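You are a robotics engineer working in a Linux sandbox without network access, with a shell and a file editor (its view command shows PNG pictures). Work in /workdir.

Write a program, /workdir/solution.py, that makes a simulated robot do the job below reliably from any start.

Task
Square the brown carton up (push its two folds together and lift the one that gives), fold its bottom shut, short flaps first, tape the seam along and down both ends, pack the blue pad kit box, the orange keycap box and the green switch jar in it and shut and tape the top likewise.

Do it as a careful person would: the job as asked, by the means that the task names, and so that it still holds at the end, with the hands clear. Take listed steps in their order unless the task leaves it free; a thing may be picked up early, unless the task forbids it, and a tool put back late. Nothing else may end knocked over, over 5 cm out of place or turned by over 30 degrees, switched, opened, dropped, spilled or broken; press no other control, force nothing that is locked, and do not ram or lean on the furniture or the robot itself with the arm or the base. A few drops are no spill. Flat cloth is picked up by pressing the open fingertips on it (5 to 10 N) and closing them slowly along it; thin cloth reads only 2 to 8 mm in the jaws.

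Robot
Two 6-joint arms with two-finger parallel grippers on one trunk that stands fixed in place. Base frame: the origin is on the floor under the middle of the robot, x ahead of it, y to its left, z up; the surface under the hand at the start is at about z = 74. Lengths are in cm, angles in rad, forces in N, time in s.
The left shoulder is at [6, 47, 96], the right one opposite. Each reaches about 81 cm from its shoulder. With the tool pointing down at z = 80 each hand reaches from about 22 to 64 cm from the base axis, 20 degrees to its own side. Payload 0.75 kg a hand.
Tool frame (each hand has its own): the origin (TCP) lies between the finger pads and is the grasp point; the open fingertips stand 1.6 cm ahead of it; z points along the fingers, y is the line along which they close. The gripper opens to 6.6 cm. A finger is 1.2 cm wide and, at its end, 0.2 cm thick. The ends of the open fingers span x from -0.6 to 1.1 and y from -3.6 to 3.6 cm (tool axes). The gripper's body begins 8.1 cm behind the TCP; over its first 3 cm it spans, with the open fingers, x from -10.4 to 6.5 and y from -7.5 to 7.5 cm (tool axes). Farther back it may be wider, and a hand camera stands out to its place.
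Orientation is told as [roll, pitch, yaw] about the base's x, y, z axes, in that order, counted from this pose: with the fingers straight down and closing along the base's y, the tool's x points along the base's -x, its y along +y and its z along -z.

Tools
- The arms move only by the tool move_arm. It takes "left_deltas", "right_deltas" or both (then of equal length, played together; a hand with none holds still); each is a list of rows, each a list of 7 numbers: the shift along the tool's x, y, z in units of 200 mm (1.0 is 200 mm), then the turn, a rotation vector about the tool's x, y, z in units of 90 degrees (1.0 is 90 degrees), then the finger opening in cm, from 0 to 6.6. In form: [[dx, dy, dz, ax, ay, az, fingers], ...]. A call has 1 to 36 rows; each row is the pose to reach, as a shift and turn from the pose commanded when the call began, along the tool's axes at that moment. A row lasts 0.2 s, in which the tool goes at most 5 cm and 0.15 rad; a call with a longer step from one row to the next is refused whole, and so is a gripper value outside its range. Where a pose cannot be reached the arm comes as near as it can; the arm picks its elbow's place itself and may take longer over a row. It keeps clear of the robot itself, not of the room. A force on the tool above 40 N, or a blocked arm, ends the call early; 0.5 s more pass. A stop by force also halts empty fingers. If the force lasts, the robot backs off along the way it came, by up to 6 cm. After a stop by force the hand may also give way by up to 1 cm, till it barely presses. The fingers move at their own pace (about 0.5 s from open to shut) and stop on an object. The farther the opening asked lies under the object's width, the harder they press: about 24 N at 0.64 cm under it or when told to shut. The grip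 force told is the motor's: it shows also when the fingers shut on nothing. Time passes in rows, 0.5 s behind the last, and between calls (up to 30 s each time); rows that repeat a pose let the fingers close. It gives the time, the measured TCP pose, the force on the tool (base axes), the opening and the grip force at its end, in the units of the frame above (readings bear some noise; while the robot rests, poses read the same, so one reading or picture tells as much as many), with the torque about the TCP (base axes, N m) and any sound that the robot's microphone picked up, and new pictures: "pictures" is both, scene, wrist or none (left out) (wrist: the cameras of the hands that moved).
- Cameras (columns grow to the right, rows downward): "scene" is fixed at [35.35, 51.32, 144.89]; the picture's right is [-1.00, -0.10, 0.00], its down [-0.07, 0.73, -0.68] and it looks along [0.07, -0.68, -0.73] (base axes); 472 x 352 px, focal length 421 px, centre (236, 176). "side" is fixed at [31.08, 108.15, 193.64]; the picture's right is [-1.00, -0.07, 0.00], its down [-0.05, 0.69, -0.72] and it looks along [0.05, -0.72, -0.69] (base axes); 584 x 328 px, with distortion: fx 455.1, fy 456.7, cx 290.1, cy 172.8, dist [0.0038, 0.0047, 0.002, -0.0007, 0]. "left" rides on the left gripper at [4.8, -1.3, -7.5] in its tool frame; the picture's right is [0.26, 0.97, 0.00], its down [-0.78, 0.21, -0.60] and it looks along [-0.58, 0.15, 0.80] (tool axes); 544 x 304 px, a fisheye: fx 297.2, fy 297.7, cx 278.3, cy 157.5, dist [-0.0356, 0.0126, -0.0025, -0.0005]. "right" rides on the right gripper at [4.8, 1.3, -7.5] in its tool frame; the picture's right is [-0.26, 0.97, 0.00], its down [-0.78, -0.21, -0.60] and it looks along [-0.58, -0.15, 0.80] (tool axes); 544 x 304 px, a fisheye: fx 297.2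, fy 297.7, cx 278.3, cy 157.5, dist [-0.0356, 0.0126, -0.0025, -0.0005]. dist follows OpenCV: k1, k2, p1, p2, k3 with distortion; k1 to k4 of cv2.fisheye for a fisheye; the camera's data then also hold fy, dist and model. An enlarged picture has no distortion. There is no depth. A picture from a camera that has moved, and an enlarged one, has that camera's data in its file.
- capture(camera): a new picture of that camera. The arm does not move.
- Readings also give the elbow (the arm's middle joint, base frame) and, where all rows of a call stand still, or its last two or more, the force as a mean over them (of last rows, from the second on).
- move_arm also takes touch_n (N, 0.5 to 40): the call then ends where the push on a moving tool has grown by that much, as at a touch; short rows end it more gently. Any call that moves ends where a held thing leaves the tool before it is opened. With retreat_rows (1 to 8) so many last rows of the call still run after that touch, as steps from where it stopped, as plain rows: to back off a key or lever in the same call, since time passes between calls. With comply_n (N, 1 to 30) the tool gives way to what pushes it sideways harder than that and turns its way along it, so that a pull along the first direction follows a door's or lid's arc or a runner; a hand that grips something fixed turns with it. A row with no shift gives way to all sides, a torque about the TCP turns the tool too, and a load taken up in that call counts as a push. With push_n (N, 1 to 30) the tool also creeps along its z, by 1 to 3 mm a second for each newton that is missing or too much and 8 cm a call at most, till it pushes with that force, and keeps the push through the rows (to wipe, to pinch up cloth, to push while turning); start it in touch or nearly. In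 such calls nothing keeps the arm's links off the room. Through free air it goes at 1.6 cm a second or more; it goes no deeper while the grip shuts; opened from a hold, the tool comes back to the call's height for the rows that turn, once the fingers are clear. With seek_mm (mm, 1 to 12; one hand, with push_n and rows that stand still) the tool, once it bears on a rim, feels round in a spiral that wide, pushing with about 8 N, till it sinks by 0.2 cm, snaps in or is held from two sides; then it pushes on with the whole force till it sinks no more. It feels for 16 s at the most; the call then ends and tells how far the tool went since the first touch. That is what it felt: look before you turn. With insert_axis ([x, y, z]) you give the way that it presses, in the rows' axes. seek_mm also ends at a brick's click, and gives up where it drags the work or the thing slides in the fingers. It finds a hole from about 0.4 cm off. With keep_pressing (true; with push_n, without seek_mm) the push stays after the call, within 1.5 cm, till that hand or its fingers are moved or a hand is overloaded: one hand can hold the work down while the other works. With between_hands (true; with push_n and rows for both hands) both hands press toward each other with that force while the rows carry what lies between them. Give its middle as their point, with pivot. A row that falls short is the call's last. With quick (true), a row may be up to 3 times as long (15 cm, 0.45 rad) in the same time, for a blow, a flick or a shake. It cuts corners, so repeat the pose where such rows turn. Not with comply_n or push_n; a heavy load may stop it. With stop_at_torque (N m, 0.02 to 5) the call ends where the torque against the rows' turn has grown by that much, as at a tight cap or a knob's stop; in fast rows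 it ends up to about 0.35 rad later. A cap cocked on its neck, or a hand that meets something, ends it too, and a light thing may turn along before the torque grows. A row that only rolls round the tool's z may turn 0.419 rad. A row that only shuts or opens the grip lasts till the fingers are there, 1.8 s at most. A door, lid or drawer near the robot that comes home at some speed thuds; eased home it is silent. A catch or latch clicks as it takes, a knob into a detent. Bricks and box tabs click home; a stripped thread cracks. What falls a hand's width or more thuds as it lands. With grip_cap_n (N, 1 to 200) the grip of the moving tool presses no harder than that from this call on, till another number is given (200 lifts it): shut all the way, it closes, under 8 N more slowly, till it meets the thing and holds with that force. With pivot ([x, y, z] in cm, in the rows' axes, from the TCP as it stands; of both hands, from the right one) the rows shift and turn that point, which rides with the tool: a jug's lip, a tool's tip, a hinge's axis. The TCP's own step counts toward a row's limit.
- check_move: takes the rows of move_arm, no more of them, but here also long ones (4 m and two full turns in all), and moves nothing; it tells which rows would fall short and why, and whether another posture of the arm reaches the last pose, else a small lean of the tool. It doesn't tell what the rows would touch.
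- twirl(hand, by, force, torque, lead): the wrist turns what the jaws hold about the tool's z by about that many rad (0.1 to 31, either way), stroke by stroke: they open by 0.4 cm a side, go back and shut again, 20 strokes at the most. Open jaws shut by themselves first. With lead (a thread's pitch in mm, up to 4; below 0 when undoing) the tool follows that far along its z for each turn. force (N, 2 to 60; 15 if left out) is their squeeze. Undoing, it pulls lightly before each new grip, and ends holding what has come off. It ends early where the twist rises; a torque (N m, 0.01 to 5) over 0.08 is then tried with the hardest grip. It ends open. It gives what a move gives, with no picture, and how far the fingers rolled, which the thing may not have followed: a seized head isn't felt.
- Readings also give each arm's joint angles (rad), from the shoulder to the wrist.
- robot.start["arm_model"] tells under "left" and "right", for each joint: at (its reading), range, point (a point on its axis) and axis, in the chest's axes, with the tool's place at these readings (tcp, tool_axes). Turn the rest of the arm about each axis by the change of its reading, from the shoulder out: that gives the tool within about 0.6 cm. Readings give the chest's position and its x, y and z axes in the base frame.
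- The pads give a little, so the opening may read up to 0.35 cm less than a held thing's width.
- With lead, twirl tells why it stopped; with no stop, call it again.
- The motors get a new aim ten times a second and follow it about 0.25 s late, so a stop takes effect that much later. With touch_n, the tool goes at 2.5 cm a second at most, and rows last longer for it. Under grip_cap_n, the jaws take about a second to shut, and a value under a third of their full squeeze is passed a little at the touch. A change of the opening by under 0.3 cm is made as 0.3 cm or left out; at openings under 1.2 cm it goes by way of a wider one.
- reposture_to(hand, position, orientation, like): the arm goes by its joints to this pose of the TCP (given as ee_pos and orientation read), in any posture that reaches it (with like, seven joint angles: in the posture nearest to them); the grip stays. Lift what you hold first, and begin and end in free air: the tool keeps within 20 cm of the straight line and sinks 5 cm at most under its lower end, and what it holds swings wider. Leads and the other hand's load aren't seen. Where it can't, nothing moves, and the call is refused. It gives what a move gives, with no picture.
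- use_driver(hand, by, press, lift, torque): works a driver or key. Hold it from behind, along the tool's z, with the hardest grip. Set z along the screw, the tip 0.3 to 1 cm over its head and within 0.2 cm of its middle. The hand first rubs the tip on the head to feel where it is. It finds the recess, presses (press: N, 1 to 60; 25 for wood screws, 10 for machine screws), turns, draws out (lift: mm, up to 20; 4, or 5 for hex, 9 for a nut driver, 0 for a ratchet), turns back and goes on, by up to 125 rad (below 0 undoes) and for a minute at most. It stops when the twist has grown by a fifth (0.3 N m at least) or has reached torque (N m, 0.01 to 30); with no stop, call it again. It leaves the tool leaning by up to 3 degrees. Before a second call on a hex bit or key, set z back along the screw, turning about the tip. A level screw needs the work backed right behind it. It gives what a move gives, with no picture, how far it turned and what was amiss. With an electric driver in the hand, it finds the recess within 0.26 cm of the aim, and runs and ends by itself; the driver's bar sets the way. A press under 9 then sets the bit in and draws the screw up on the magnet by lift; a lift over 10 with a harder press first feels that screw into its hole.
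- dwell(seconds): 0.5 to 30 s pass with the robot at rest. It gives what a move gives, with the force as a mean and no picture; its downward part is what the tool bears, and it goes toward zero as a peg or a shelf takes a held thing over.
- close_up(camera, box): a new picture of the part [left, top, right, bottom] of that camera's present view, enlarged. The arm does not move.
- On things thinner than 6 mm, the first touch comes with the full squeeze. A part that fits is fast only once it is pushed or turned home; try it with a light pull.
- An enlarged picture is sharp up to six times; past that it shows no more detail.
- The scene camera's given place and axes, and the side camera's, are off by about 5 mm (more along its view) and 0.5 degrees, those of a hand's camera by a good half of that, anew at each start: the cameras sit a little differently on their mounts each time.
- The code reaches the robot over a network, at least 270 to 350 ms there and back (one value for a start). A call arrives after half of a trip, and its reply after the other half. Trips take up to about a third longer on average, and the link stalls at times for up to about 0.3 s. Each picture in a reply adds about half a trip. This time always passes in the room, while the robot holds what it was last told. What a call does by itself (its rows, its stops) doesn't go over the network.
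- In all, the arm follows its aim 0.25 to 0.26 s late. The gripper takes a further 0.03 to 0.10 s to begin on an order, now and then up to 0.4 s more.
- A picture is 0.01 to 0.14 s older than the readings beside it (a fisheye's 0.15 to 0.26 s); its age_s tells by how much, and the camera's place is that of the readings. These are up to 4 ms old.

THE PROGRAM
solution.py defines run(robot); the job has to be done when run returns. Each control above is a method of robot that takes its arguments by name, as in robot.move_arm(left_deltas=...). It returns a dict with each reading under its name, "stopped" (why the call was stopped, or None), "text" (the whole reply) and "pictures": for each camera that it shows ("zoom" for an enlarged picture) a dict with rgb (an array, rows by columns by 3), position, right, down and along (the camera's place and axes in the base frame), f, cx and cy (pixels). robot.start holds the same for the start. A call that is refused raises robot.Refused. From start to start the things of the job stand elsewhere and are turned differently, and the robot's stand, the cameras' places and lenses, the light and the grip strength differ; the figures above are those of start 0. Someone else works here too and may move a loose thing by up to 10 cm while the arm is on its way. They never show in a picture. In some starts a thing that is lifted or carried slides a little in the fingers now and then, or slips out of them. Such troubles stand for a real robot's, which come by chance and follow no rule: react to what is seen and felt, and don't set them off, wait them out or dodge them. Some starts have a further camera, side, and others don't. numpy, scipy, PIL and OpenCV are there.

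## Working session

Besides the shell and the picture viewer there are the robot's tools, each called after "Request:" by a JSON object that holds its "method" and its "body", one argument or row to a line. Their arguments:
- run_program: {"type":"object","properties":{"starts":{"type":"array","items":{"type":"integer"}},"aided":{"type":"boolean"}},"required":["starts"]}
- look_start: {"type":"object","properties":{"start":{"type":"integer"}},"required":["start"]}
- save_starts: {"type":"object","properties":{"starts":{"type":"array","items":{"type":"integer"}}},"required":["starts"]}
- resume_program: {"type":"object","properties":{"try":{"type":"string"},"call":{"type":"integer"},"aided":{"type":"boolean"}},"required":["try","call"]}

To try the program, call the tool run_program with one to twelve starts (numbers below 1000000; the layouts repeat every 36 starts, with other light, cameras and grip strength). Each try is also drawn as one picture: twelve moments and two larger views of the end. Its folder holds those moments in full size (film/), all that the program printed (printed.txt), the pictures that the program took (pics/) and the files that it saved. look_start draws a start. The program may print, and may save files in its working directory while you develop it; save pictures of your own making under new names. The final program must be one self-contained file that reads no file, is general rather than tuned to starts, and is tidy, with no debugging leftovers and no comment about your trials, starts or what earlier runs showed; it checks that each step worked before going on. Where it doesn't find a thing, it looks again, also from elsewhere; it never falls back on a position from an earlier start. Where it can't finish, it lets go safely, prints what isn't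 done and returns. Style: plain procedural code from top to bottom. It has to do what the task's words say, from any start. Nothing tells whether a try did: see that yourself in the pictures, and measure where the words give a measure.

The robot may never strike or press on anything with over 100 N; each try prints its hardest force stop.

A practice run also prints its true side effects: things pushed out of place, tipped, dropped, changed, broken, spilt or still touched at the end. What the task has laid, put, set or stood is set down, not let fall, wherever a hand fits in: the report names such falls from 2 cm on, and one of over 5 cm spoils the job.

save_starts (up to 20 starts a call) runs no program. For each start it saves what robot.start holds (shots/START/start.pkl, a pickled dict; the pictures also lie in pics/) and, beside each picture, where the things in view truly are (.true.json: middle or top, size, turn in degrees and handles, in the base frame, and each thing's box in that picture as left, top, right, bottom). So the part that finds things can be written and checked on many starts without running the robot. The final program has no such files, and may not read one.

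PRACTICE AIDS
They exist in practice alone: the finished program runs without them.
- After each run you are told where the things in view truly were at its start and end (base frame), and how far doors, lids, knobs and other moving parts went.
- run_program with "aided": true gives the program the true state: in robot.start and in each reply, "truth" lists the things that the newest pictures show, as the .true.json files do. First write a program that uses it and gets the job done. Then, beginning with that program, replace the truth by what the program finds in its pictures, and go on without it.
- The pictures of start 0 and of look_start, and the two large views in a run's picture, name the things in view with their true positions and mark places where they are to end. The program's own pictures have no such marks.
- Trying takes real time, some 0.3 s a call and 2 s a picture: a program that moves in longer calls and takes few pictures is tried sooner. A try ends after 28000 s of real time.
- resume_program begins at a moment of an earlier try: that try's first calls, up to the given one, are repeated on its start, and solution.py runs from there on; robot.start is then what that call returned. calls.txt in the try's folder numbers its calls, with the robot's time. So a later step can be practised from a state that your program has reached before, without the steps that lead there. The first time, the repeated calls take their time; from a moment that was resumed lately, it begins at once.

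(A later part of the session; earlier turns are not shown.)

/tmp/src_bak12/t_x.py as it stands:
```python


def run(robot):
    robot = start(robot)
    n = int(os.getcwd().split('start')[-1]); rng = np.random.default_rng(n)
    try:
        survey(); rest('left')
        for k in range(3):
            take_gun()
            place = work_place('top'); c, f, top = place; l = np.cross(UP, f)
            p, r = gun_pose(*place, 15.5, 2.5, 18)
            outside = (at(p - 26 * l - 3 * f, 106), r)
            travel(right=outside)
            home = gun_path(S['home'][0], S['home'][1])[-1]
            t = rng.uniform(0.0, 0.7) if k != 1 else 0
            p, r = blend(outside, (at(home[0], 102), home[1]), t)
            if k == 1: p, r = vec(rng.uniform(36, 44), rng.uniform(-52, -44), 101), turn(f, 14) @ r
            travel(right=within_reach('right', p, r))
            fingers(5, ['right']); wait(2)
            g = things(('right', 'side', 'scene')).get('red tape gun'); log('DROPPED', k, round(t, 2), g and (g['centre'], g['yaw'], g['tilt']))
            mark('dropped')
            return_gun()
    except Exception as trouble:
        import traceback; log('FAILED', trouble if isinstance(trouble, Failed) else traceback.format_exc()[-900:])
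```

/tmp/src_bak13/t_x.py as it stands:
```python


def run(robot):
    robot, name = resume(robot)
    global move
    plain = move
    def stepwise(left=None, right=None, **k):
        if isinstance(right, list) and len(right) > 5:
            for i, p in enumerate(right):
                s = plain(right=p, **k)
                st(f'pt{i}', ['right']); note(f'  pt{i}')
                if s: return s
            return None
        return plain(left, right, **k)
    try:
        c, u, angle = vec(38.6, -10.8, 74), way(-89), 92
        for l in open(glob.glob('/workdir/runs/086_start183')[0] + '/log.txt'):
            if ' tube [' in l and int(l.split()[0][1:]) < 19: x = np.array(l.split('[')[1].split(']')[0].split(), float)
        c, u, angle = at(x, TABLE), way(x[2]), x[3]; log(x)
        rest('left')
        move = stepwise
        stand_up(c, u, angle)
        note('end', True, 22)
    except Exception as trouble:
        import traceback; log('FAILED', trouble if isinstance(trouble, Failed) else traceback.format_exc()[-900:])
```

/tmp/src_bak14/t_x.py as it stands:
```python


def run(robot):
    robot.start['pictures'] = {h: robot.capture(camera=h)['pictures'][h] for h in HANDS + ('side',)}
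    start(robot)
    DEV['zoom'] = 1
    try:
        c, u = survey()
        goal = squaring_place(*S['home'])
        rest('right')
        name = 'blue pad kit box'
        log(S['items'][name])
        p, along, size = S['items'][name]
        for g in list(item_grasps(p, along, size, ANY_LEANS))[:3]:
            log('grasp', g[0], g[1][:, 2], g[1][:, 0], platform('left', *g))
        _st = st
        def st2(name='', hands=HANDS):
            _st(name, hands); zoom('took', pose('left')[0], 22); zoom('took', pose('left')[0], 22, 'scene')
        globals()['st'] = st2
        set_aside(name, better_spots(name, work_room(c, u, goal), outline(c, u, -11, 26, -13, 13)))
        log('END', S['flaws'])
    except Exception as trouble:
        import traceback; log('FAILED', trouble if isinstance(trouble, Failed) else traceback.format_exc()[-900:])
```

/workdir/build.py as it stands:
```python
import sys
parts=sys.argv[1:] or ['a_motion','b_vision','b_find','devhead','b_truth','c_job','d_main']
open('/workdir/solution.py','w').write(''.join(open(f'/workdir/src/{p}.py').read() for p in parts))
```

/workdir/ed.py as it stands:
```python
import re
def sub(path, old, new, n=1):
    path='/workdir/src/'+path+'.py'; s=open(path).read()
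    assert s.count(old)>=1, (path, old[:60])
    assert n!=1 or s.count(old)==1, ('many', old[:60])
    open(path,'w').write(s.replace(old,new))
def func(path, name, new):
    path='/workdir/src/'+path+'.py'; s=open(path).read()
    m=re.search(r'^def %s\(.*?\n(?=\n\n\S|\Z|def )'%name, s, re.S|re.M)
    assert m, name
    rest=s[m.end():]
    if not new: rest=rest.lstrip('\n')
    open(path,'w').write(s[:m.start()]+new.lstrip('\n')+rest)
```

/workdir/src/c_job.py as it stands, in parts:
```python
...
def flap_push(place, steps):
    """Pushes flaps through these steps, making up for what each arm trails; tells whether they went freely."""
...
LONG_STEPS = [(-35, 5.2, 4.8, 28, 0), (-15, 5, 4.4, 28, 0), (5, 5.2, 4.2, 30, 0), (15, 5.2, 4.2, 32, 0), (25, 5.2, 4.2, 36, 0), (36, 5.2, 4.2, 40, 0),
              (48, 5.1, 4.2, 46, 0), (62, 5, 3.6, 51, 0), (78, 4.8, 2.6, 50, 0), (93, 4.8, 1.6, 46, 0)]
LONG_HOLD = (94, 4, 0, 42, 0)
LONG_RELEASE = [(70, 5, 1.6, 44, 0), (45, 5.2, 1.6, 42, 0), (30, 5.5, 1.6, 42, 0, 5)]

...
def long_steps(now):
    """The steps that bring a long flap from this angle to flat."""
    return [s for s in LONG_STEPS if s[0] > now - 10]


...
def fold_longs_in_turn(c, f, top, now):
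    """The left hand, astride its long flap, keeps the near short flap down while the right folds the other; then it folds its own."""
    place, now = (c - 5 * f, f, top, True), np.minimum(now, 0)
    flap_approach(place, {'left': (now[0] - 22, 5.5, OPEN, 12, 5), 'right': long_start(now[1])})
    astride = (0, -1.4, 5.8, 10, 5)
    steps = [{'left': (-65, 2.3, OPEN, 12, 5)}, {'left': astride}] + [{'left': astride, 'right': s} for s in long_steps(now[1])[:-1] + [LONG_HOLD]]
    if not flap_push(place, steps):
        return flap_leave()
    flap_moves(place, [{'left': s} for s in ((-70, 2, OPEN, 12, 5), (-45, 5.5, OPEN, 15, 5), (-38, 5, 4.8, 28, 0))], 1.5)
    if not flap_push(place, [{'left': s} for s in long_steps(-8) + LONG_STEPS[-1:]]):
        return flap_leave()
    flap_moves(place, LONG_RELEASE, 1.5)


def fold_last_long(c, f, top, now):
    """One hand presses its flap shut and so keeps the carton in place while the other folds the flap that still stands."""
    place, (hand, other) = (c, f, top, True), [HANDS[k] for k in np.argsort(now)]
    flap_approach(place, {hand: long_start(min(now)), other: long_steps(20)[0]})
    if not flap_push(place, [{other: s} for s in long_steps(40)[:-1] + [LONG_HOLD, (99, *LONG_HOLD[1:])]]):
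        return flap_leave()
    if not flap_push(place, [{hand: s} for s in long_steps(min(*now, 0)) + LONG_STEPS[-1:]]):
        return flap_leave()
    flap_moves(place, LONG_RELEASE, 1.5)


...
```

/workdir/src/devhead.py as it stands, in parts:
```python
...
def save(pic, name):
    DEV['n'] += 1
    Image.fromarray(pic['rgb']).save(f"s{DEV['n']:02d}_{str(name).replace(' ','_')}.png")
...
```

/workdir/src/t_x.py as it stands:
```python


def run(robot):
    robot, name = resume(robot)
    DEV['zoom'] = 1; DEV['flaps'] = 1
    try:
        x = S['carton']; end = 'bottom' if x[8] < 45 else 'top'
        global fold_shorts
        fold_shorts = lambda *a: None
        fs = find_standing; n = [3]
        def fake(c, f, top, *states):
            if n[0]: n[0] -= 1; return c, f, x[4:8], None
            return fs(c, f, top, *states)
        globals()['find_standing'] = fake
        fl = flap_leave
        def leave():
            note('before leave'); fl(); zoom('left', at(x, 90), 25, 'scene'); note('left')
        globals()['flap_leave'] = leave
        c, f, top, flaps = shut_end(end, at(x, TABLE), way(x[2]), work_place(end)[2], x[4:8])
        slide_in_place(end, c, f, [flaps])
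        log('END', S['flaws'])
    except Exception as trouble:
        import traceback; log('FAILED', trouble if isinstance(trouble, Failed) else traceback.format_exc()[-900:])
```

```bash
cd /workdir; cut -c1-190 runs/100_start216/log.txt
```

```text
resumed 099_start216 == shorts call 294 t=485
== shorts call 294 t=485
== shorts call 294 t=485
== shorts call 294 t=485
   [-65] dc=(5.4,0.3) daz=-1 sh=88 | l -1 tip r=1.9 a=-69 s=-5.5 e=(0.1,0.0,0.1) o=6.6
   [0] dc=(5.5,-0.0) daz=0 sh=87 | l -1 tip r=1.5 a=-157 s=-5.3 e=(-0.1,0.1,0.1) o=5.8
   [0, 5] dc=(5.5,0.6) daz=-0 sh=88 | l 1 tip r=1.4 a=171 s=-5.4 e=(-0.2,0.2,0.0) o=5.8 | r 4 tip r=5.2 a=-7 s=5.5 e=(-0.1,0.0,-0.0) o=4.2
   [0, 15] dc=(5.6,0.7) daz=-0 sh=88 | l 1 tip r=1.4 a=170 s=-5.5 e=(-0.2,0.3,0.0) o=5.9 | r 11 tip r=5.1 a=2 s=5.4 e=(-0.1,-0.1,0.0) o=4.2
   [0, 25] dc=(5.5,0.8) daz=-0 sh=88 | l 1 tip r=1.4 a=170 s=-5.4 e=(-0.3,0.4,0.0) o=5.9 | r 19 tip r=4.7 a=11 s=5.5 e=(-0.2,-0.1,-0.2) o=4.3
   [0, 36] dc=(5.7,0.9) daz=0 sh=88 | l 2 tip r=1.4 a=171 s=-5.5 e=(-0.5,0.5,-0.0) o=5.9 | r 27 tip r=4.7 a=23 s=5.8 e=(-0.2,-0.1,0.0) o=4.2
   [0, 48] dc=(5.8,1.2) daz=1 sh=87 | l 0 tip r=1.4 a=167 s=-5.4 e=(-0.8,0.8,-0.0) o=5.9 | r 34 tip r=4.6 a=33 s=6.0 e=(-0.1,0.0,0.3) o=4.2
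   [0, 62] dc=(6.0,1.3) daz=1 sh=87 | l 0 tip r=1.4 a=173 s=-5.3 e=(-1.3,1.2,-0.1) o=6.0 | r 41 tip r=5.2 a=41 s=6.1 e=(0.1,0.1,1.4) o=3.5
   [0, 62] dc=(5.9,0.5) daz=2 sh=88 | l -1 tip r=1.4 a=170 s=-5.7 e=(-0.8,1.1,0.0) o=5.8 | r 63 tip r=5.3 a=64 s=6.1 e=(0.2,0.1,0.6) o=3.5
   [0, 78] dc=(5.9,0.4) daz=2 sh=89 | l -1 tip r=1.4 a=169 s=-5.8 e=(-0.4,1.0,0.1) o=5.8 | r 71 tip r=5.5 a=72 s=6.0 e=(0.4,0.1,0.8) o=2.4
   [0, 94] dc=(5.9,0.2) daz=2 sh=89 | l -2 tip r=1.4 a=174 s=-5.9 e=(-0.1,0.8,0.0) o=5.8 | r 80 tip r=4.8 a=84 s=5.7 e=(0.6,-0.2,1.0) o=0.0
   [-15] dc=(5.9,0.3) daz=2 sh=89 | l -1 tip r=4.9 a=-19 s=-5.5 e=(-0.1,0.0,-0.1) o=4.4
   [5] dc=(5.9,0.2) daz=2 sh=89 | l 0 tip r=5.1 a=1 s=-5.5 e=(-0.1,0.1,-0.2) o=4.1
   [15] dc=(5.9,0.2) daz=2 sh=89 | l 7 tip r=5.1 a=8 s=-5.5 e=(-0.4,0.3,-0.0) o=4.2
   [25] dc=(6.0,-0.5) daz=2 sh=88 | l 11 tip r=4.7 a=10 s=-5.3 e=(-0.6,0.7,-0.2) o=4.2
   [36] dc=(6.0,-1.8) daz=3 sh=88 | l 8 tip r=4.1 a=7 s=-5.4 e=(-0.5,0.8,-0.2) o=4.1
   [48] dc=(5.9,-3.0) daz=6 sh=88 | l 3 tip r=3.3 a=-0 s=-5.5 e=(-0.2,0.3,-0.2) o=4.1
   [62] dc=(5.9,-3.8) daz=6 sh=88 | l 1 tip r=3.0 a=-5 s=-5.3 e=(-0.1,0.3,0.4) o=3.7
  TEXT 353 stopped in row 3 (left hand): the held thing left the tool; the commanded pose is now the measured one
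  STOPPED 353 stopped in row 3 (left hand): the held thing left the tool; the commanded pose is now the measured one
   [78] dc=(6.2,-5.9) daz=4 sh=88 | l -14 tip r=3.0 a=-20 s=-5.5 e=(0.0,0.0,0.0) o=2.8
  flap blocked
   [78] dc=(6.2,-5.9) daz=4 sh=88 | l -14 tip r=3.0 a=-20 s=-5.5 e=(0.0,0.0,0.0) o=2.8
before leave: t=543 c=[ 33.6 -10.4  86.6] az=175 w=[-0. -0. -1.] baB=75 frB=-14 frT=-9 leB=88 leW=88 riB=90 
left: t=551 c=[ 33.4 -10.7  86.6] az=176 w=[-0. -0. -1.] baB=50 leB=85 leW=88 riB=90 
  #1 standing [ 34.6  -8.4 -29.8  86.9  88.9  78.8  11.3  26.7] share 0.32
       err [  1.2   2.3 -25.8  -5.2  -1.3  -6.4  12.7 -23.1] w [-0. -0. -1.]
  #2 standing [ 33.  -11.3  -3.1  87.3  90.4  83.2  -1.3  48.7] share 0.79
       err [-0.4 -0.5  0.9 -4.8  0.2 -2.   0.1 -1.1] w [-0. -0. -1.]
== longs call 383 t=568
   [36] dc=(0.3,0.5) daz=-1 sh=88 | r 50 tip r=4.8 a=27 s=0.3 e=(0.0,0.0,-0.1) o=4.2
   [48] dc=(0.3,0.5) daz=-1 sh=88 | r 50 tip r=4.6 a=39 s=0.2 e=(-0.0,0.0,-0.1) o=4.2
   [62] dc=(0.4,0.7) daz=-1 sh=88 | r 53 tip r=4.6 a=53 s=0.2 e=(0.1,-0.1,0.1) o=3.6
   [78] dc=(0.5,0.7) daz=-1 sh=87 | r 69 tip r=4.5 a=68 s=0.3 e=(0.2,-0.2,0.4) o=2.6
   [94] dc=(0.3,0.9) daz=-1 sh=87 | r 83 tip r=3.7 a=83 s=0.2 e=(0.5,-0.1,0.6) o=0.0
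   [99] dc=(0.3,0.8) daz=-1 sh=87 | r 90 tip r=3.9 a=91 s=0.2 e=(0.7,-0.0,0.8) o=0.0
   [5] dc=(0.3,0.8) daz=-1 sh=87 | l 4 tip r=4.9 a=6 s=-0.4 e=(-0.3,0.1,-0.3) o=4.2
   [15] dc=(0.5,0.6) daz=-1 sh=87 | l 12 tip r=5.0 a=13 s=-0.4 e=(-0.6,0.3,-0.2) o=4.3
   [25] dc=(0.6,0.4) daz=-2 sh=87 | l 25 tip r=5.1 a=24 s=-0.3 e=(-0.6,0.7,-0.1) o=4.2
   [36] dc=(0.6,0.4) daz=-2 sh=87 | l 38 tip r=5.1 a=35 s=-0.3 e=(-0.7,1.1,-0.1) o=4.2
   [48] dc=(0.6,0.4) daz=-2 sh=87 | l 51 tip r=5.0 a=46 s=-0.2 e=(-0.8,1.6,0.1) o=4.2
   [62] dc=(0.5,0.4) daz=-2 sh=88 | l 64 tip r=4.9 a=58 s=0.0 e=(-1.0,2.1,0.4) o=3.6
   [78] dc=(0.3,0.4) daz=-2 sh=90 | l 78 tip r=5.1 a=69 s=-0.4 e=(-0.8,1.9,1.1) o=2.5
   [93] dc=(0.2,0.4) daz=-2 sh=91 | l 90 tip r=5.3 a=83 s=-0.7 e=(-0.4,1.6,1.5) o=1.5
   [93] dc=(0.2,0.4) daz=-2 sh=91 | l 90 tip r=5.3 a=83 s=-0.6 e=(-0.1,1.3,1.8) o=1.5
  #3 standing [ 33.1 -10.5  -4.7  88.2  90.   84.7  49.8  50.7] share 0.75
       err [-0.5 -0.4  1.1 -3.3 -0.1 -3.4 -0.9 -2.6] w [-0. -0. -1.]
== longs call 439 t=629
placed? [-1.9 -4.5] 9
  press l p=[26.1 -5.  93.7] err=[-0.  -0.9  1.9] F=[ 1. -2. 16.] o=0.0 g=18.4
  press r p=[ 40.6 -16.4  93. ] err=[0.3 0.2 1.2] F=[-3. -1. 11.] o=0.0 g=16.4
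  dragged l p=[28.2 -0.1 93.4] err=[-1.2 -1.8  1.7] F=[ -1. -10.  10.] o=0.0 g=17.6
  dragged r p=[ 41.2 -13.2  92.9] err=[0.4 0.2 1.1] F=[-6. -6.  7.] o=0.0 g=16.0
  #4 standing [ 34.7  -6.2 -13.5  86.2  90.2  86.3  52.9  50.3] share 0.79
       err [-0.6 -0.1  0.4 -6.4  0.1 -2.5 -0.1 -3. ] w [-0. -0. -1.]
placed? [-0.3 -0.2] 0
END []
```

```bash
cd /workdir; for d in runs/099_* runs/090_*; do echo -n "${d: -3}: "; awk '/== (shorts)/{s=last} /standing \[/{last=$0} /== longs/{split(s,a,/[][]/); split(last,b,/[][]/); split(a[2],x," "); split(b[2],y," "); printf "[%s d=(%.1f,%.1f,%.0f) sh %.0f,%.0f L %.0f,%.0f] ", (n++), y[1]-x[1], y[2]-x[2], y[3]-x[3], x[5],x[6], y[7],y[8]; s=last}' $d/log.txt; echo; done
```

```text
208: [0 d=(-0.4,-0.3,-2) sh 88,83 L 44,47] [1 d=(-0.1,-0.5,2) sh 78,80 L 40,51] 
209: [0 d=(0.3,-0.6,-0) sh 92,84 L 45,45] [1 d=(0.0,-0.8,6) sh 76,81 L 40,51] 
210: [0 d=(0.2,0.3,-1) sh 94,90 L 45,47] [1 d=(-0.7,-1.5,5) sh 76,82 L 43,50] 
211: [0 d=(0.0,0.5,0) sh 94,91 L 46,48] [1 d=(-0.8,-1.1,3) sh 74,81 L 43,51] 
212: [0 d=(0.3,0.1,0) sh 94,84 L 44,43] [1 d=(0.1,-0.7,4) sh 81,79 L 41,50] 
213: [0 d=(-0.4,0.3,-4) sh 90,84 L 47,45] [1 d=(-0.5,-0.3,3) sh 80,79 L 46,50] 
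214: [0 d=(0.4,0.4,-1) sh 89,84 L 47,45] [1 d=(0.0,0.0,1) sh 77,80 L 45,48] 
215: [0 d=(0.8,0.7,1) sh 95,92 L 46,42] [1 d=(0.8,-0.3,6) sh 77,80 L 44,48] 
216: 
217: [0 d=(0.3,0.4,1) sh 91,82 L 45,44] [1 d=(0.9,0.5,4) sh 80,78 L 42,48] 
218: [0 d=(0.1,-0.2,-1) sh 94,90 L 45,45] [1 d=(0.0,-0.5,1) sh 76,86 L 42,50] 
219: [0 d=(0.6,-0.1,1) sh 90,80 L 45,42] [1 d=(0.2,-0.5,6) sh 74,78 L 40,51] 
191: [0 d=(0.3,1.1,-3) sh 92,90 L 42,48] [1 d=(-0.2,0.2,2) sh 79,83 L 39,49] 
197: [0 d=(0.5,0.5,-0) sh 97,94 L 43,44] [1 d=(0.0,-0.9,8) sh 78,80 L 40,47] 
199: [0 d=(0.0,0.9,-4) sh 93,91 L 43,48] [1 d=(0.3,-0.9,2) sh 78,85 L 38,53] 
201: [0 d=(0.6,0.9,0) sh 86,84 L 46,42] [1 d=(-0.5,-0.7,5) sh 75,81 L 46,50] 
202: [0 d=(-0.1,-0.1,1) sh 89,83 L 46,45] 
203: [0 d=(-0.3,0.1,-1) sh 91,83 L 44,46] [1 d=(-0.6,-0.2,-2) sh 74,82 L 42,51] 
204: [0 d=(0.9,0.8,2) sh 87,83 L 46,42] [1 d=(0.1,-0.5,7) sh 81,79 L 44,51] 
205: [0 d=(0.0,0.0,-2) sh 84,86 L 45,47] [1 d=(-0.5,-0.9,3) sh 78,82 L 42,50] 
206: [0 d=(0.0,-0.3,1) sh 91,84 L 43,46] [1 d=(0.1,-0.2,4) sh 75,81 L 42,51] 
207: [0 d=(-0.2,-0.9,-2) sh 87,84 L 45,46] [1 d=(0.0,-0.4,3) sh 74,81 L 43,51] 
```

```bash
cd /workdir; cat > /tmp/e3.py <<'EOF'
from ed import *
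sub('c_job', "LONG_HOLD = (94, 4, 0, 42, 0)\n", "LONG_HOLD, LONG_PRESS = (94, 4, 0, 42, 0), (99, 4, 0, 42, 0)\n")
sub('c_job', "[LONG_HOLD, (99, *LONG_HOLD[1:])]", "[LONG_HOLD, LONG_PRESS]")
sub('c_job', "if not flap_push(place, [{'left': s} for s in long_steps(-8) + LONG_STEPS[-1:]]):", "if not flap_push(place, [{'right': LONG_PRESS}] + [{'left': s} for s in long_steps(-8) + LONG_STEPS[-1:]]):")
EOF
PYTHONPATH=. python3 /tmp/e3.py; sed -i 's/n = \[3\]/n = [3 if end == "bottom" else 1]/' src/t_x.py; python3 build.py a_motion b_vision b_find devhead b_truth c_job t_x; grep "== shorts" runs/099_start219/log.txt runs/099_start209/log.txt
```

```text
runs/099_start219/log.txt:== shorts call 293 t=488
runs/099_start219/log.txt:== shorts call 312 t=518
runs/099_start219/log.txt:== shorts call 333 t=549
runs/099_start219/log.txt:== shorts call 834 t=1442
runs/099_start219/log.txt:== shorts call 855 t=1473
runs/099_start219/log.txt:== shorts call 878 t=1507
runs/099_start209/log.txt:== shorts call 233 t=388
runs/099_start209/log.txt:== shorts call 255 t=421
runs/099_start209/log.txt:== shorts call 277 t=455
runs/099_start209/log.txt:== shorts call 774 t=1330
runs/099_start209/log.txt:== shorts call 796 t=1364
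```

Request:
{"method": "resume_program", "body": {
  "try": "099_start216",
  "call": 294,
  "aided": true
}}

```text
start 216: the program ran to its end; ended at 686 s after 190 calls; force stops 0; side effects: none; picture: runs/101_start216/film.png
truly, at the start (base frame, cm): brown carton middle [39.6, -15.0, 74.2], turned -97.0 degrees; blue pad kit box middle [33.4, 8.4, 75.9], turned 163.0 degrees; brown carton inside top [35.2, -14.4, 81.8], turned -97.0 degrees; orange keycap box middle [45.7, 14.4, 75.3], turned -87.0 degrees; green switch jar middle [53.6, 9.1, 76.2], turned -69.0 degrees; brown carton back wall middle [37.7, -29.8, 75.1], turned to 178.0 degrees (shut 90.0, open 0.0); brown carton back bottom flap middle [28.9, -28.7, 75.1], turned to 0.0 degrees (shut 90.0, open 0.0); brown carton front bottom flap middle [30.8, -13.9, 74.2], turned to 0.0 degrees (shut 90.0, open 0.0); brown carton left wall middle [40.0, -11.5, 74.8], turned to 2.0 degrees (shut 90.0, open 0.0); brown carton left bottom flap middle [31.6, -10.4, 74.8], turned to 0.0 degrees (shut 90.0, open 0.0); brown carton right bottom flap middle [28.9, -32.3, 74.4], turned to -0.0 degrees (shut 90.0, open 0.0); brown carton back top flap middle [46.5, -31.0, 75.1], turned to 0.0 degrees (shut 90.0, open 0.0); brown carton front top flap middle [48.4, -16.1, 74.2], turned to 0.0 degrees (shut 90.0, open 0.0); brown carton left top flap middle [48.5, -12.5, 74.8], turned to 0.0 degrees (shut 90.0, open 0.0); green plug middle [43.4, 38.5, 74.5], turned -90.0 degrees; green cable middle [33.8, 43.5, 74.3]
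truly, at the end (base frame, cm): brown carton middle [37.2, 1.6, 86.6], turned 166.0 degrees; blue pad kit box middle [33.5, 26.4, 75.9], turned 180.0 degrees; brown carton inside top [35.3, -5.8, 91.1], turned 166.0 degrees; orange keycap box middle [49.3, 20.8, 75.3], turned -90.0 degrees; green switch jar middle [56.1, 29.2, 76.3], turned -39.0 degrees; brown carton back bottom flap middle [33.7, -10.1, 94.0], turned to 53.3 degrees (shut 90.0, open 0.0); brown carton right bottom flap middle [27.9, -4.0, 91.3], turned to 90.1 degrees (shut 90.0, open 0.0); brown carton front bottom flap middle [36.5, -1.3, 94.0], turned to 53.0 degrees (shut 90.0, open 0.0); brown carton right wall middle [24.2, -3.0, 86.6], turned to 88.0 degrees (shut 90.0, open 0.0); brown carton back wall middle [32.9, -13.1, 86.6], turned to 92.0 degrees (shut 90.0, open 0.0); brown carton left bottom flap middle [42.2, -7.5, 91.4], turned to 88.6 degrees (shut 90.0, open 0.0); brown carton right top flap middle [24.2, -3.0, 78.1], turned to -0.0 degrees (shut 90.0, open 0.0); brown carton back top flap middle [32.9, -13.2, 77.8], turned to -1.4 degrees (shut 90.0, open 0.0); brown carton front top flap middle [37.1, 1.3, 77.8], turned to 4.9 degrees (shut 90.0, open 0.0)
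truly, parts that move: brown carton back wall turns from 90 (shut) to 0 (open) degrees: 178 at the start, 89.5 to 178 on the way, 92 at the end; brown carton back bottom flap turns from 90 (shut) to 0 (open) degrees: 0 at the start, -1.4 to 90.3 on the way, 53.3 at the end; brown carton front bottom flap turns from 90 (shut) to 0 (open) degrees: 0 at the start, -14.6 to 90.3 on the way, 53 at the end; brown carton left wall turns from 90 (shut) to 0 (open) degrees: 2 at the start, 2 to 90.5 on the way, 88 at the end; brown carton left bottom flap turns from 90 (shut) to 0 (open) degrees: 0 at the start, 0 to 90 on the way, 88.6 at the end; brown carton right bottom flap turns from 90 (shut) to 0 (open) degrees: -0 at the start, -0 to 96.4 on the way, 90.1 at the end; brown carton back top flap turns from 90 (shut) to 0 (open) degrees: 0 at the start, -5.5 to 9.7 on the way, -1.4 at the end; brown carton front top flap turns from 90 (shut) to 0 (open) degrees: 0 at the start, -20.2 to 18.7 on the way, 4.9 at the end
```

```bash
cd /workdir; cut -c1-150 runs/101_start216/log.txt | sed -n 14,36p
```

```text
   [0, 62] dc=(5.9,0.3) daz=3 sh=90 | l -0 tip r=1.4 a=167 s=-5.8 e=(-1.2,1.6,0.0) o=5.9 | r 68 tip r=5.2 a=69 s=6.0 e=(0.0,0.0,0.3) o=3.6
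   [0, 78] dc=(5.7,0.1) daz=2 sh=90 | l -2 tip r=1.4 a=169 s=-5.8 e=(-0.6,1.3,0.0) o=5.8 | r 73 tip r=5.6 a=73 s=5.8 e=(0.3,0.0,0.6) o=2.5
   [0, 78] dc=(5.7,0.1) daz=3 sh=90 | l -2 tip r=1.4 a=171 s=-6.0 e=(-0.0,0.7,0.1) o=5.8 | r 74 tip r=5.6 a=74 s=5.9 e=(0.4,0.1,0.6) o=2.5
   [0, 78] dc=(5.7,0.1) daz=3 sh=90 | l -3 tip r=1.4 a=-175 s=-6.1 e=(0.2,0.1,0.0) o=5.8 | r 74 tip r=5.5 a=75 s=5.8 e=(0.3,0.1,0.6) o=2.5
   [0, 94] dc=(5.8,-0.1) daz=3 sh=90 | l -1 tip r=1.6 a=-147 s=-5.8 e=(-0.0,-0.2,0.0) o=5.8 | r 81 tip r=5.0 a=85 s=5.6 e=(0.5,-0.2,0.8) o=0.0
   [99] dc=(5.7,-0.1) daz=3 sh=90 | r 81 tip r=4.9 a=85 s=5.6 e=(0.5,-0.3,0.7) o=0.0
   [-15] dc=(5.7,-0.0) daz=3 sh=90 | l -1 tip r=5.1 a=-24 s=-5.3 e=(-0.1,-0.0,-0.1) o=4.4
   [5] dc=(5.7,-0.0) daz=3 sh=90 | l -1 tip r=5.1 a=-1 s=-5.3 e=(-0.1,0.0,-0.2) o=4.1
   [15] dc=(5.7,-0.1) daz=3 sh=90 | l 6 tip r=5.1 a=6 s=-5.2 e=(-0.2,0.2,-0.1) o=4.2
   [25] dc=(5.8,-0.3) daz=3 sh=90 | l 12 tip r=5.0 a=12 s=-5.1 e=(-0.4,0.6,0.0) o=4.2
   [36] dc=(5.8,-1.6) daz=1 sh=90 | l 9 tip r=4.3 a=9 s=-5.3 e=(-0.8,0.8,0.0) o=4.2
   [48] dc=(5.8,-3.3) daz=3 sh=90 | l 3 tip r=3.4 a=-1 s=-5.5 e=(-0.4,0.7,0.0) o=4.2
   [62] dc=(5.8,-4.2) daz=4 sh=89 | l -0 tip r=3.0 a=-5 s=-5.6 e=(-0.1,0.3,0.6) o=3.7
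  TEXT 365 stopped in row 3 (left hand): the held thing left the tool; the commanded pose is now the measured one
  STOPPED 365 stopped in row 3 (left hand): the held thing left the tool; the commanded pose is now the measured one
   [78] dc=(6.0,-6.4) daz=4 sh=89 | l -14 tip r=3.4 a=-22 s=-5.6 e=(0.0,0.0,0.0) o=2.4
  flap blocked
   [78] dc=(6.0,-6.4) daz=4 sh=89 | l -15 tip r=3.4 a=-22 s=-5.6 e=(0.0,0.0,0.0) o=2.4
before leave: t=552 c=[ 33.4 -10.8  86.6] az=175 w=[-0. -0. -1.] baB=72 frB=-15 frT=-18 leB=88 leW=89 riB=90 
left: t=559 c=[ 33.2 -11.1  86.6] az=177 w=[-0. -0. -1.] baB=49 frB=-4 frT=-5 leB=85 leW=88 riB=90 
  #1 standing [ 34.7  -8.3 -32.4  89.1  87.4  80.3  20.4  92.7] share 0.32
       err [  1.5   2.8 -29.   -2.7  -2.8  -5.1  23.9  44.1] w [-0. -0. -1.]
  #2 standing [ 32.8 -12.   -2.6  87.8  89.8  82.9  -3.6  49.7] share 0.79
```

```bash
cd /workdir; cat > /tmp/e3.py <<'EOF'
from ed import *
sub('c_job', "if not flap_push(place, [{'right': LONG_PRESS}] + [{'left': s} for s in long_steps(-8) + LONG_STEPS[-1:]]):", "if not flap_push(place, [{'left': s} for s in long_steps(-8) + LONG_STEPS[-1:]]):")
sub('c_job', "LONG_HOLD, LONG_PRESS = (94, 4, 0, 42, 0), (99, 4, 0, 42, 0)\n", "LONG_HOLD = [(94, 4, 0, 42, 0), (99, 4, 0, 42, 0)]\n")
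sub('c_job', "[LONG_HOLD, LONG_PRESS]", "LONG_HOLD")
sub('c_job', "long_steps(now[1])[:-1] + [LONG_HOLD]]", "long_steps(now[1])[:-1] + LONG_HOLD]")
EOF
PYTHONPATH=. python3 /tmp/e3.py; python3 build.py a_motion b_vision b_find devhead b_truth c_job t_x
```

```text
(no output)
```

Request:
{"method": "resume_program", "body": {
  "try": "099_start216",
  "call": 294,
  "aided": true
}}

```text
start 216: the program ran to its end; ended at 617 s after 126 calls; force stops 0; side effects: none; picture: runs/102_start216/film.png
truly, at the start (base frame, cm): brown carton middle [39.6, -15.0, 74.2], turned -97.0 degrees; blue pad kit box middle [33.4, 8.4, 75.9], turned 163.0 degrees; brown carton inside top [35.2, -14.4, 81.8], turned -97.0 degrees; orange keycap box middle [45.7, 14.4, 75.3], turned -87.0 degrees; green switch jar middle [53.6, 9.1, 76.2], turned -69.0 degrees; brown carton back wall middle [37.7, -29.8, 75.1], turned to 178.0 degrees (shut 90.0, open 0.0); brown carton back bottom flap middle [28.9, -28.7, 75.1], turned to 0.0 degrees (shut 90.0, open 0.0); brown carton front bottom flap middle [30.8, -13.9, 74.2], turned to 0.0 degrees (shut 90.0, open 0.0); brown carton left wall middle [40.0, -11.5, 74.8], turned to 2.0 degrees (shut 90.0, open 0.0); brown carton left bottom flap middle [31.6, -10.4, 74.8], turned to 0.0 degrees (shut 90.0, open 0.0); brown carton right bottom flap middle [28.9, -32.3, 74.4], turned to -0.0 degrees (shut 90.0, open 0.0); brown carton back top flap middle [46.5, -31.0, 75.1], turned to 0.0 degrees (shut 90.0, open 0.0); brown carton front top flap middle [48.4, -16.1, 74.2], turned to 0.0 degrees (shut 90.0, open 0.0); brown carton left top flap middle [48.5, -12.5, 74.8], turned to 0.0 degrees (shut 90.0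, open 0.0); green plug middle [43.4, 38.5, 74.5], turned -90.0 degrees; green cable middle [33.8, 43.5, 74.3]
truly, at the end (base frame, cm): brown carton middle [37.7, 2.1, 86.6], turned 167.0 degrees; blue pad kit box middle [33.5, 26.4, 75.9], turned 180.0 degrees; orange keycap box middle [49.3, 20.8, 75.3], turned -90.0 degrees; green switch jar middle [56.1, 29.2, 76.3], turned -39.0 degrees; brown carton right bottom flap middle [28.6, -3.8, 91.3], turned to 90.1 degrees (shut 90.0, open 0.0); brown carton front bottom flap middle [37.0, -0.9, 94.0], turned to 52.9 degrees (shut 90.0, open 0.0); brown carton back bottom flap middle [34.6, -9.8, 94.0], turned to 53.3 degrees (shut 90.0, open 0.0); brown carton right wall middle [24.9, -2.9, 86.6], turned to 88.5 degrees (shut 90.0, open 0.0); brown carton back wall middle [34.0, -12.8, 86.6], turned to 91.5 degrees (shut 90.0, open 0.0); brown carton left bottom flap middle [43.0, -6.9, 91.4], turned to 88.2 degrees (shut 90.0, open 0.0); brown carton right top flap middle [24.9, -2.9, 78.2], turned to -0.0 degrees (shut 90.0, open 0.0); brown carton back top flap middle [34.0, -12.8, 77.8], turned to -0.4 degrees (shut 90.0, open 0.0); brown carton front top flap middle [37.7, 2.1, 77.8], turned to 0.1 degrees (shut 90.0, open 0.0)
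truly, parts that move: brown carton back wall turns from 90 (shut) to 0 (open) degrees: 178 at the start, 87.6 to 178 on the way, 91.5 at the end; brown carton back bottom flap turns from 90 (shut) to 0 (open) degrees: 0 at the start, -1.4 to 90.3 on the way, 53.3 at the end; brown carton front bottom flap turns from 90 (shut) to 0 (open) degrees: 0 at the start, -5.4 to 90.3 on the way, 52.9 at the end; brown carton left wall turns from 90 (shut) to 0 (open) degrees: 2 at the start, 2 to 92.4 on the way, 88.5 at the end; brown carton left bottom flap turns from 90 (shut) to 0 (open) degrees: 0 at the start, 0 to 90 on the way, 88.2 at the end; brown carton right bottom flap turns from 90 (shut) to 0 (open) degrees: -0 at the start, -0 to 96.6 on the way, 90.1 at the end; brown carton back top flap turns from 90 (shut) to 0 (open) degrees: 0 at the start, -0.4 to 8.5 on the way, -0.4 at the end; brown carton front top flap turns from 90 (shut) to 0 (open) degrees: 0 at the start, -0.8 to 8.1 on the way, 0.1 at the end
```

Request:
{"method": "resume_program", "body": {
  "try": "099_start209",
  "call": 796,
  "aided": true
}}

```text
start 209: the program ran to its end; ended at 1485 s after 115 calls; force stops 0; side effects: none; picture: runs/103_start209/film.png
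truly, at the start (base frame, cm): brown carton middle [43.1, 2.8, 74.2], turned -86.0 degrees; blue pad kit box middle [25.8, 18.1, 75.9], turned -99.0 degrees; brown carton inside top [38.6, 2.4, 81.8], turned -86.0 degrees; orange keycap box middle [39.2, 25.6, 75.3], turned -46.0 degrees; green switch jar middle [51.8, 18.8, 76.2], turned -100.0 degrees; brown carton back bottom flap middle [35.3, -12.8, 75.1], turned to 0.0 degrees (shut 90.0, open 0.0); brown carton right bottom flap middle [36.0, -16.3, 74.4], turned to -0.0 degrees (shut 90.0, open 0.0); brown carton back wall middle [44.2, -12.2, 75.1], turned to 178.0 degrees (shut 90.0, open 0.0); brown carton front bottom flap middle [34.2, 2.1, 74.2], turned to 0.0 degrees (shut 90.0, open 0.0); brown carton right wall middle [44.5, -15.7, 74.4], turned to 2.0 degrees (shut 90.0, open 0.0); brown carton left bottom flap middle [34.4, 5.7, 74.8], turned to 0.0 degrees (shut 90.0, open 0.0); brown carton left wall middle [42.8, 6.3, 74.8], turned to 2.0 degrees (shut 90.0, open 0.0); brown carton back top flap middle [53.1, -11.5, 75.1], turned to 0.0 degrees (shut 90.0, open 0.0); brown carton right top flap middle [52.9, -15.1, 74.4], turned to -0.0 degrees (shut 90.0, open 0.0); brown carton front top flap middle [52.0, 3.4, 74.2], turned to 0.0 degrees (shut 90.0, open 0.0); brown carton left top flap middle [51.3, 6.9, 74.8], turned to 0.0 degrees (shut 90.0, open 0.0)
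truly, at the end (base frame, cm): brown carton middle [33.8, -9.7, 79.2], turned 166.0 degrees; orange keycap box middle [41.9, -3.7, 76.0], turned -104.0 degrees; green switch jar middle [35.4, -4.5, 76.6], turned -175.0 degrees; brown carton front top flap middle [34.6, -6.7, 86.6], turned to 53.1 degrees (shut 90.0, open 0.0); brown carton right top flap middle [28.6, -0.4, 84.1], turned to 87.2 degrees (shut 90.0, open 0.0); brown carton back top flap middle [36.9, 2.3, 86.7], turned to 50.5 degrees (shut 90.0, open 0.0); brown carton right wall middle [24.9, 0.5, 79.2], turned to 89.7 degrees (shut 90.0, open 0.0); brown carton back wall middle [37.6, 5.2, 79.2], turned to 90.3 degrees (shut 90.0, open 0.0); brown carton left top flap middle [42.9, -4.1, 84.1], turned to 87.4 degrees (shut 90.0, open 0.0); brown carton left wall middle [46.6, -5.0, 79.2], turned to 89.7 degrees (shut 90.0, open 0.0)
truly, parts that move: brown carton back bottom flap turns from 90 (shut) to 0 (open) degrees: 0 at the start, -7.2 to 90.4 on the way, 90 at the end; brown carton right bottom flap turns from 90 (shut) to 0 (open) degrees: -0 at the start, -0 to 153.6 on the way, 89.8 at the end; brown carton back wall turns from 90 (shut) to 0 (open) degrees: 178 at the start, 45 to 178 on the way, 90.3 at the end; brown carton front bottom flap turns from 90 (shut) to 0 (open) degrees: 0 at the start, -7.2 to 90.3 on the way, 90 at the end; brown carton right wall turns from 90 (shut) to 0 (open) degrees: 2 at the start, 2 to 135 on the way, 89.7 at the end; brown carton left bottom flap turns from 90 (shut) to 0 (open) degrees: 0 at the start, 0 to 147.2 on the way, 89.7 at the end; brown carton left wall turns from 90 (shut) to 0 (open) degrees: 2 at the start, 2 to 135 on the way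, 89.7 at the end; brown carton back top flap turns from 90 (shut) to 0 (open) degrees: 0 at the start, -72.5 to 90.3 on the way, 50.5 at the end
```

```bash
cd /workdir; cut -c1-150 runs/102_start216/log.txt | sed -n 14,34p;  cut -c1-150 runs/103_start209/log.txt | sed -n 10,34p
```

```text
   [0, 62] dc=(5.8,0.2) daz=1 sh=89 | l -0 tip r=1.4 a=165 s=-5.7 e=(-0.9,1.5,0.0) o=5.9 | r 68 tip r=5.2 a=69 s=6.0 e=(0.1,0.1,0.3) o=3.5
   [0, 78] dc=(5.7,0.2) daz=2 sh=90 | l -2 tip r=1.4 a=169 s=-5.8 e=(-0.4,1.1,0.1) o=5.8 | r 71 tip r=5.5 a=71 s=5.8 e=(0.3,0.1,0.7) o=2.5
   [0, 78] dc=(5.7,0.2) daz=2 sh=90 | l -2 tip r=1.4 a=173 s=-6.1 e=(-0.0,0.6,0.0) o=5.8 | r 72 tip r=5.4 a=73 s=5.8 e=(0.4,0.1,0.8) o=2.5
   [0, 78] dc=(5.7,0.2) daz=2 sh=90 | l -2 tip r=1.4 a=176 s=-6.0 e=(0.3,0.1,0.0) o=5.8 | r 74 tip r=5.4 a=74 s=5.8 e=(0.4,0.1,0.7) o=2.5
   [0, 94] dc=(5.7,0.3) daz=2 sh=90 | l -2 tip r=1.4 a=-179 s=-6.1 e=(0.5,-0.4,0.0) o=5.8 | r 81 tip r=4.7 a=85 s=5.5 e=(0.6,-0.2,1.0) o=0.0
   [0, 94] dc=(5.6,-0.2) daz=2 sh=90 | l -1 tip r=1.8 a=-139 s=-5.1 e=(0.0,-0.1,0.1) o=5.8 | r 89 tip r=4.8 a=93 s=5.5 e=(0.4,-0.3,0.6) o=0.0
   [0, 99] dc=(5.6,-0.3) daz=2 sh=90 | l -1 tip r=1.8 a=-143 s=-5.0 e=(-0.1,0.1,-0.0) o=5.8 | r 90 tip r=4.7 a=95 s=5.5 e=(0.2,-0.4,0.5) o=0.0
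   [-15] dc=(5.5,-0.2) daz=2 sh=90 | l -1 tip r=5.1 a=-26 s=-5.1 e=(-0.2,0.1,-0.1) o=4.4
   [5] dc=(5.5,-0.2) daz=2 sh=90 | l -1 tip r=5.2 a=-3 s=-5.3 e=(-0.1,0.1,-0.1) o=4.1
   [15] dc=(5.6,-0.3) daz=2 sh=90 | l 4 tip r=5.2 a=5 s=-5.2 e=(-0.1,0.3,0.1) o=4.1
   [25] dc=(5.6,-0.3) daz=2 sh=90 | l 11 tip r=4.8 a=11 s=-5.1 e=(-0.5,0.6,-0.2) o=4.2
   [36] dc=(5.6,-0.3) daz=2 sh=90 | l 23 tip r=4.7 a=22 s=-5.0 e=(-0.8,1.0,0.1) o=4.2
   [48] dc=(5.7,-0.4) daz=2 sh=90 | l 40 tip r=4.4 a=35 s=-4.9 e=(-0.9,1.5,0.3) o=4.1
   [48] dc=(5.7,-0.4) daz=2 sh=90 | l 41 tip r=4.4 a=36 s=-4.9 e=(-0.9,1.9,0.5) o=4.1
   [62] dc=(5.2,-0.4) daz=2 sh=92 | l 59 tip r=4.2 a=53 s=-5.1 e=(-0.9,1.8,0.6) o=3.6
   [78] dc=(5.2,-0.4) daz=2 sh=92 | l 74 tip r=4.3 a=67 s=-5.2 e=(-0.5,1.6,1.2) o=2.4
   [93] dc=(5.2,-0.3) daz=3 sh=92 | l 90 tip r=4.5 a=84 s=-5.3 e=(-0.1,1.3,1.5) o=1.5
   [93] dc=(5.2,-0.3) daz=3 sh=92 | l 90 tip r=4.5 a=84 s=-5.2 e=(0.2,1.1,1.7) o=1.4
  #1 standing [32.6 -4.8 -7.4 89.2 87.7 80.9 50.9 50.7] share 0.74
       err [-1.  -0.5  0.6  0.6 -2.5 -7.4  0.  -2.4] w [-0. -0. -1.]
== longs call 388 t=570
   [0, 36] dc=(5.6,0.9) daz=4 sh=90 | l -18 tip r=0.8 a=173 s=-5.0 e=(-1.1,1.4,0.6) o=5.8 | r 28 tip r=4.9 a=25 s=5.6 e=(-0.5,-0.4,0.2) o=4.2
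   [0, 48] dc=(5.6,0.9) daz=4 sh=90 | l -18 tip r=0.8 a=172 s=-5.0 e=(-1.2,1.4,0.6) o=5.8 | r 42 tip r=5.0 a=41 s=5.7 e=(-0.2,-0.5,0.4) o=4.1
   [0, 62] dc=(5.6,0.9) daz=4 sh=90 | l -17 tip r=1.0 a=164 s=-5.4 e=(-1.0,1.0,0.4) o=5.8 | r 55 tip r=5.3 a=53 s=5.7 e=(0.1,-0.6,0.8) o=3.5
   [0, 78] dc=(5.5,1.0) daz=4 sh=90 | l -17 tip r=1.3 a=164 s=-5.4 e=(-0.9,0.7,0.2) o=5.8 | r 73 tip r=4.9 a=70 s=5.7 e=(0.2,-0.6,0.8) o=2.5
   [0, 94] dc=(5.5,0.7) daz=4 sh=90 | l -17 tip r=1.4 a=171 s=-5.3 e=(-0.6,0.4,-0.0) o=5.8 | r 84 tip r=4.8 a=83 s=5.9 e=(0.8,-0.5,1.2) o=0.0
   [0, 99] dc=(5.5,0.6) daz=5 sh=90 | l -18 tip r=1.4 a=174 s=-5.2 e=(-0.3,0.2,-0.0) o=5.8 | r 90 tip r=4.6 a=90 s=6.0 e=(0.7,-0.2,1.4) o=0.0
   [-15] dc=(5.5,0.6) daz=5 sh=90 | l -22 tip r=4.8 a=-25 s=-4.6 e=(-0.5,0.1,-0.4) o=4.4
   [5] dc=(5.5,0.6) daz=5 sh=90 | l -3 tip r=4.8 a=-3 s=-4.6 e=(-0.9,0.5,-0.6) o=4.2
   [15] dc=(5.5,0.6) daz=5 sh=90 | l 10 tip r=5.0 a=12 s=-4.5 e=(-0.9,0.8,-0.2) o=4.2
   [25] dc=(5.5,0.6) daz=5 sh=90 | l 23 tip r=4.8 a=25 s=-5.3 e=(-0.7,0.5,-0.4) o=4.1
   [36] dc=(5.5,0.6) daz=5 sh=90 | l 31 tip r=4.8 a=36 s=-5.3 e=(-0.6,0.3,-0.3) o=4.2
   [48] dc=(5.5,0.6) daz=5 sh=90 | l 40 tip r=4.8 a=45 s=-5.2 e=(-0.5,0.3,-0.1) o=4.1
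   [62] dc=(5.5,0.6) daz=5 sh=90 | l 52 tip r=5.0 a=59 s=-5.2 e=(-0.2,0.2,0.2) o=3.6
   [78] dc=(5.5,0.6) daz=5 sh=90 | l 63 tip r=5.3 a=70 s=-5.2 e=(0.0,0.3,0.7) o=2.5
   [93] dc=(5.5,0.6) daz=5 sh=90 | l 77 tip r=5.5 a=84 s=-5.2 e=(0.4,0.4,1.1) o=1.6
   [93] dc=(5.5,0.6) daz=5 sh=90 | l 83 tip r=5.3 a=89 s=-5.4 e=(0.4,0.2,1.0) o=1.6
  #1 standing [ 37.1  -5.5 -13.6  90.5  78.4  81.8  44.1  51.2] share 0.91
       err [-0.3 -0.7 -0.2  0.8 -8.6 -5.6 -0.3 -1.6] w [-0. -0.  1.]
== longs call 879 t=1439
placed? [ 2.1 -3. ] 0
  press l p=[31.1  0.9 85.9] err=[-0.  -0.8  1.4] F=[ 1. -3. 14.] o=0.0 g=26.0
  press r p=[ 43.4 -12.1  86. ] err=[0.1 0.6 1.4] F=[-2. -2. 14.] o=0.0 g=23.9
  dragged l p=[29.6  3.7 86. ] err=[ 0.4 -1.   1.5] F=[  4. -10.   8.] o=0.0 g=25.5
  dragged r p=[ 42.2 -10.   86. ] err=[ 1.1 -0.2  1.4] F=[-2. -7.  9.] o=0.0 g=25.0
  #2 standing [ 35.5  -2.9 -14.4  90.3  79.1  81.7  49.9  50.8] share 0.89
```

```bash
cd /workdir; python3 - <<'EOF'
from PIL import Image, ImageDraw
import glob
ds=sorted(glob.glob('runs/099_*'))
print(sorted(glob.glob(ds[0]+'/film/*')), Image.open(ds[0]+'/film.png').size)
W=Image.new('RGB',(4*440,3*300))
for i,d in enumerate(ds):
    fs=sorted(glob.glob(d+'/pics/*_right.png'),key=lambda f:int(f.split('/')[-1].split('_')[0]))
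    fl=sorted(glob.glob(d+'/pics/*_left.png'),key=lambda f:int(f.split('/')[-1].split('_')[0]))
    a=Image.open(fs[-1]).crop((130,0,430,304)).resize((220,223)); b=Image.open(fl[-1]).crop((130,0,430,304)).resize((220,223))
    W.paste(b,((i%4)*440,(i//4)*230)); W.paste(a,((i%4)*440+220,(i//4)*230)); ImageDraw.Draw(W).text(((i%4)*440+2,(i//4)*230+2),d[-3:],fill='yellow')
W.crop((0,0,1760,690)).save('/tmp/sheet.png')
EOF
```

```text
['runs/099_start208/film/00_0s.png', 'runs/099_start208/film/01_96s.png', 'runs/099_start208/film/02_186s.png', 'runs/099_start208/film/03_409s.png', 'runs/099_start208/film/04_655s.png', 'runs/099_start208/film/05_818s.png', 'runs/099_start208/film/06_1094s.png', 'runs/099_start208/film/07_1308s.png', 'runs/099_start208/film/08_1530s.png', 'runs/099_start208/film/09_1702s.png', 'runs/099_start208/film/10_1870s.png', 'runs/099_start208/film/11_2158s.png'] (1280, 1000)
```

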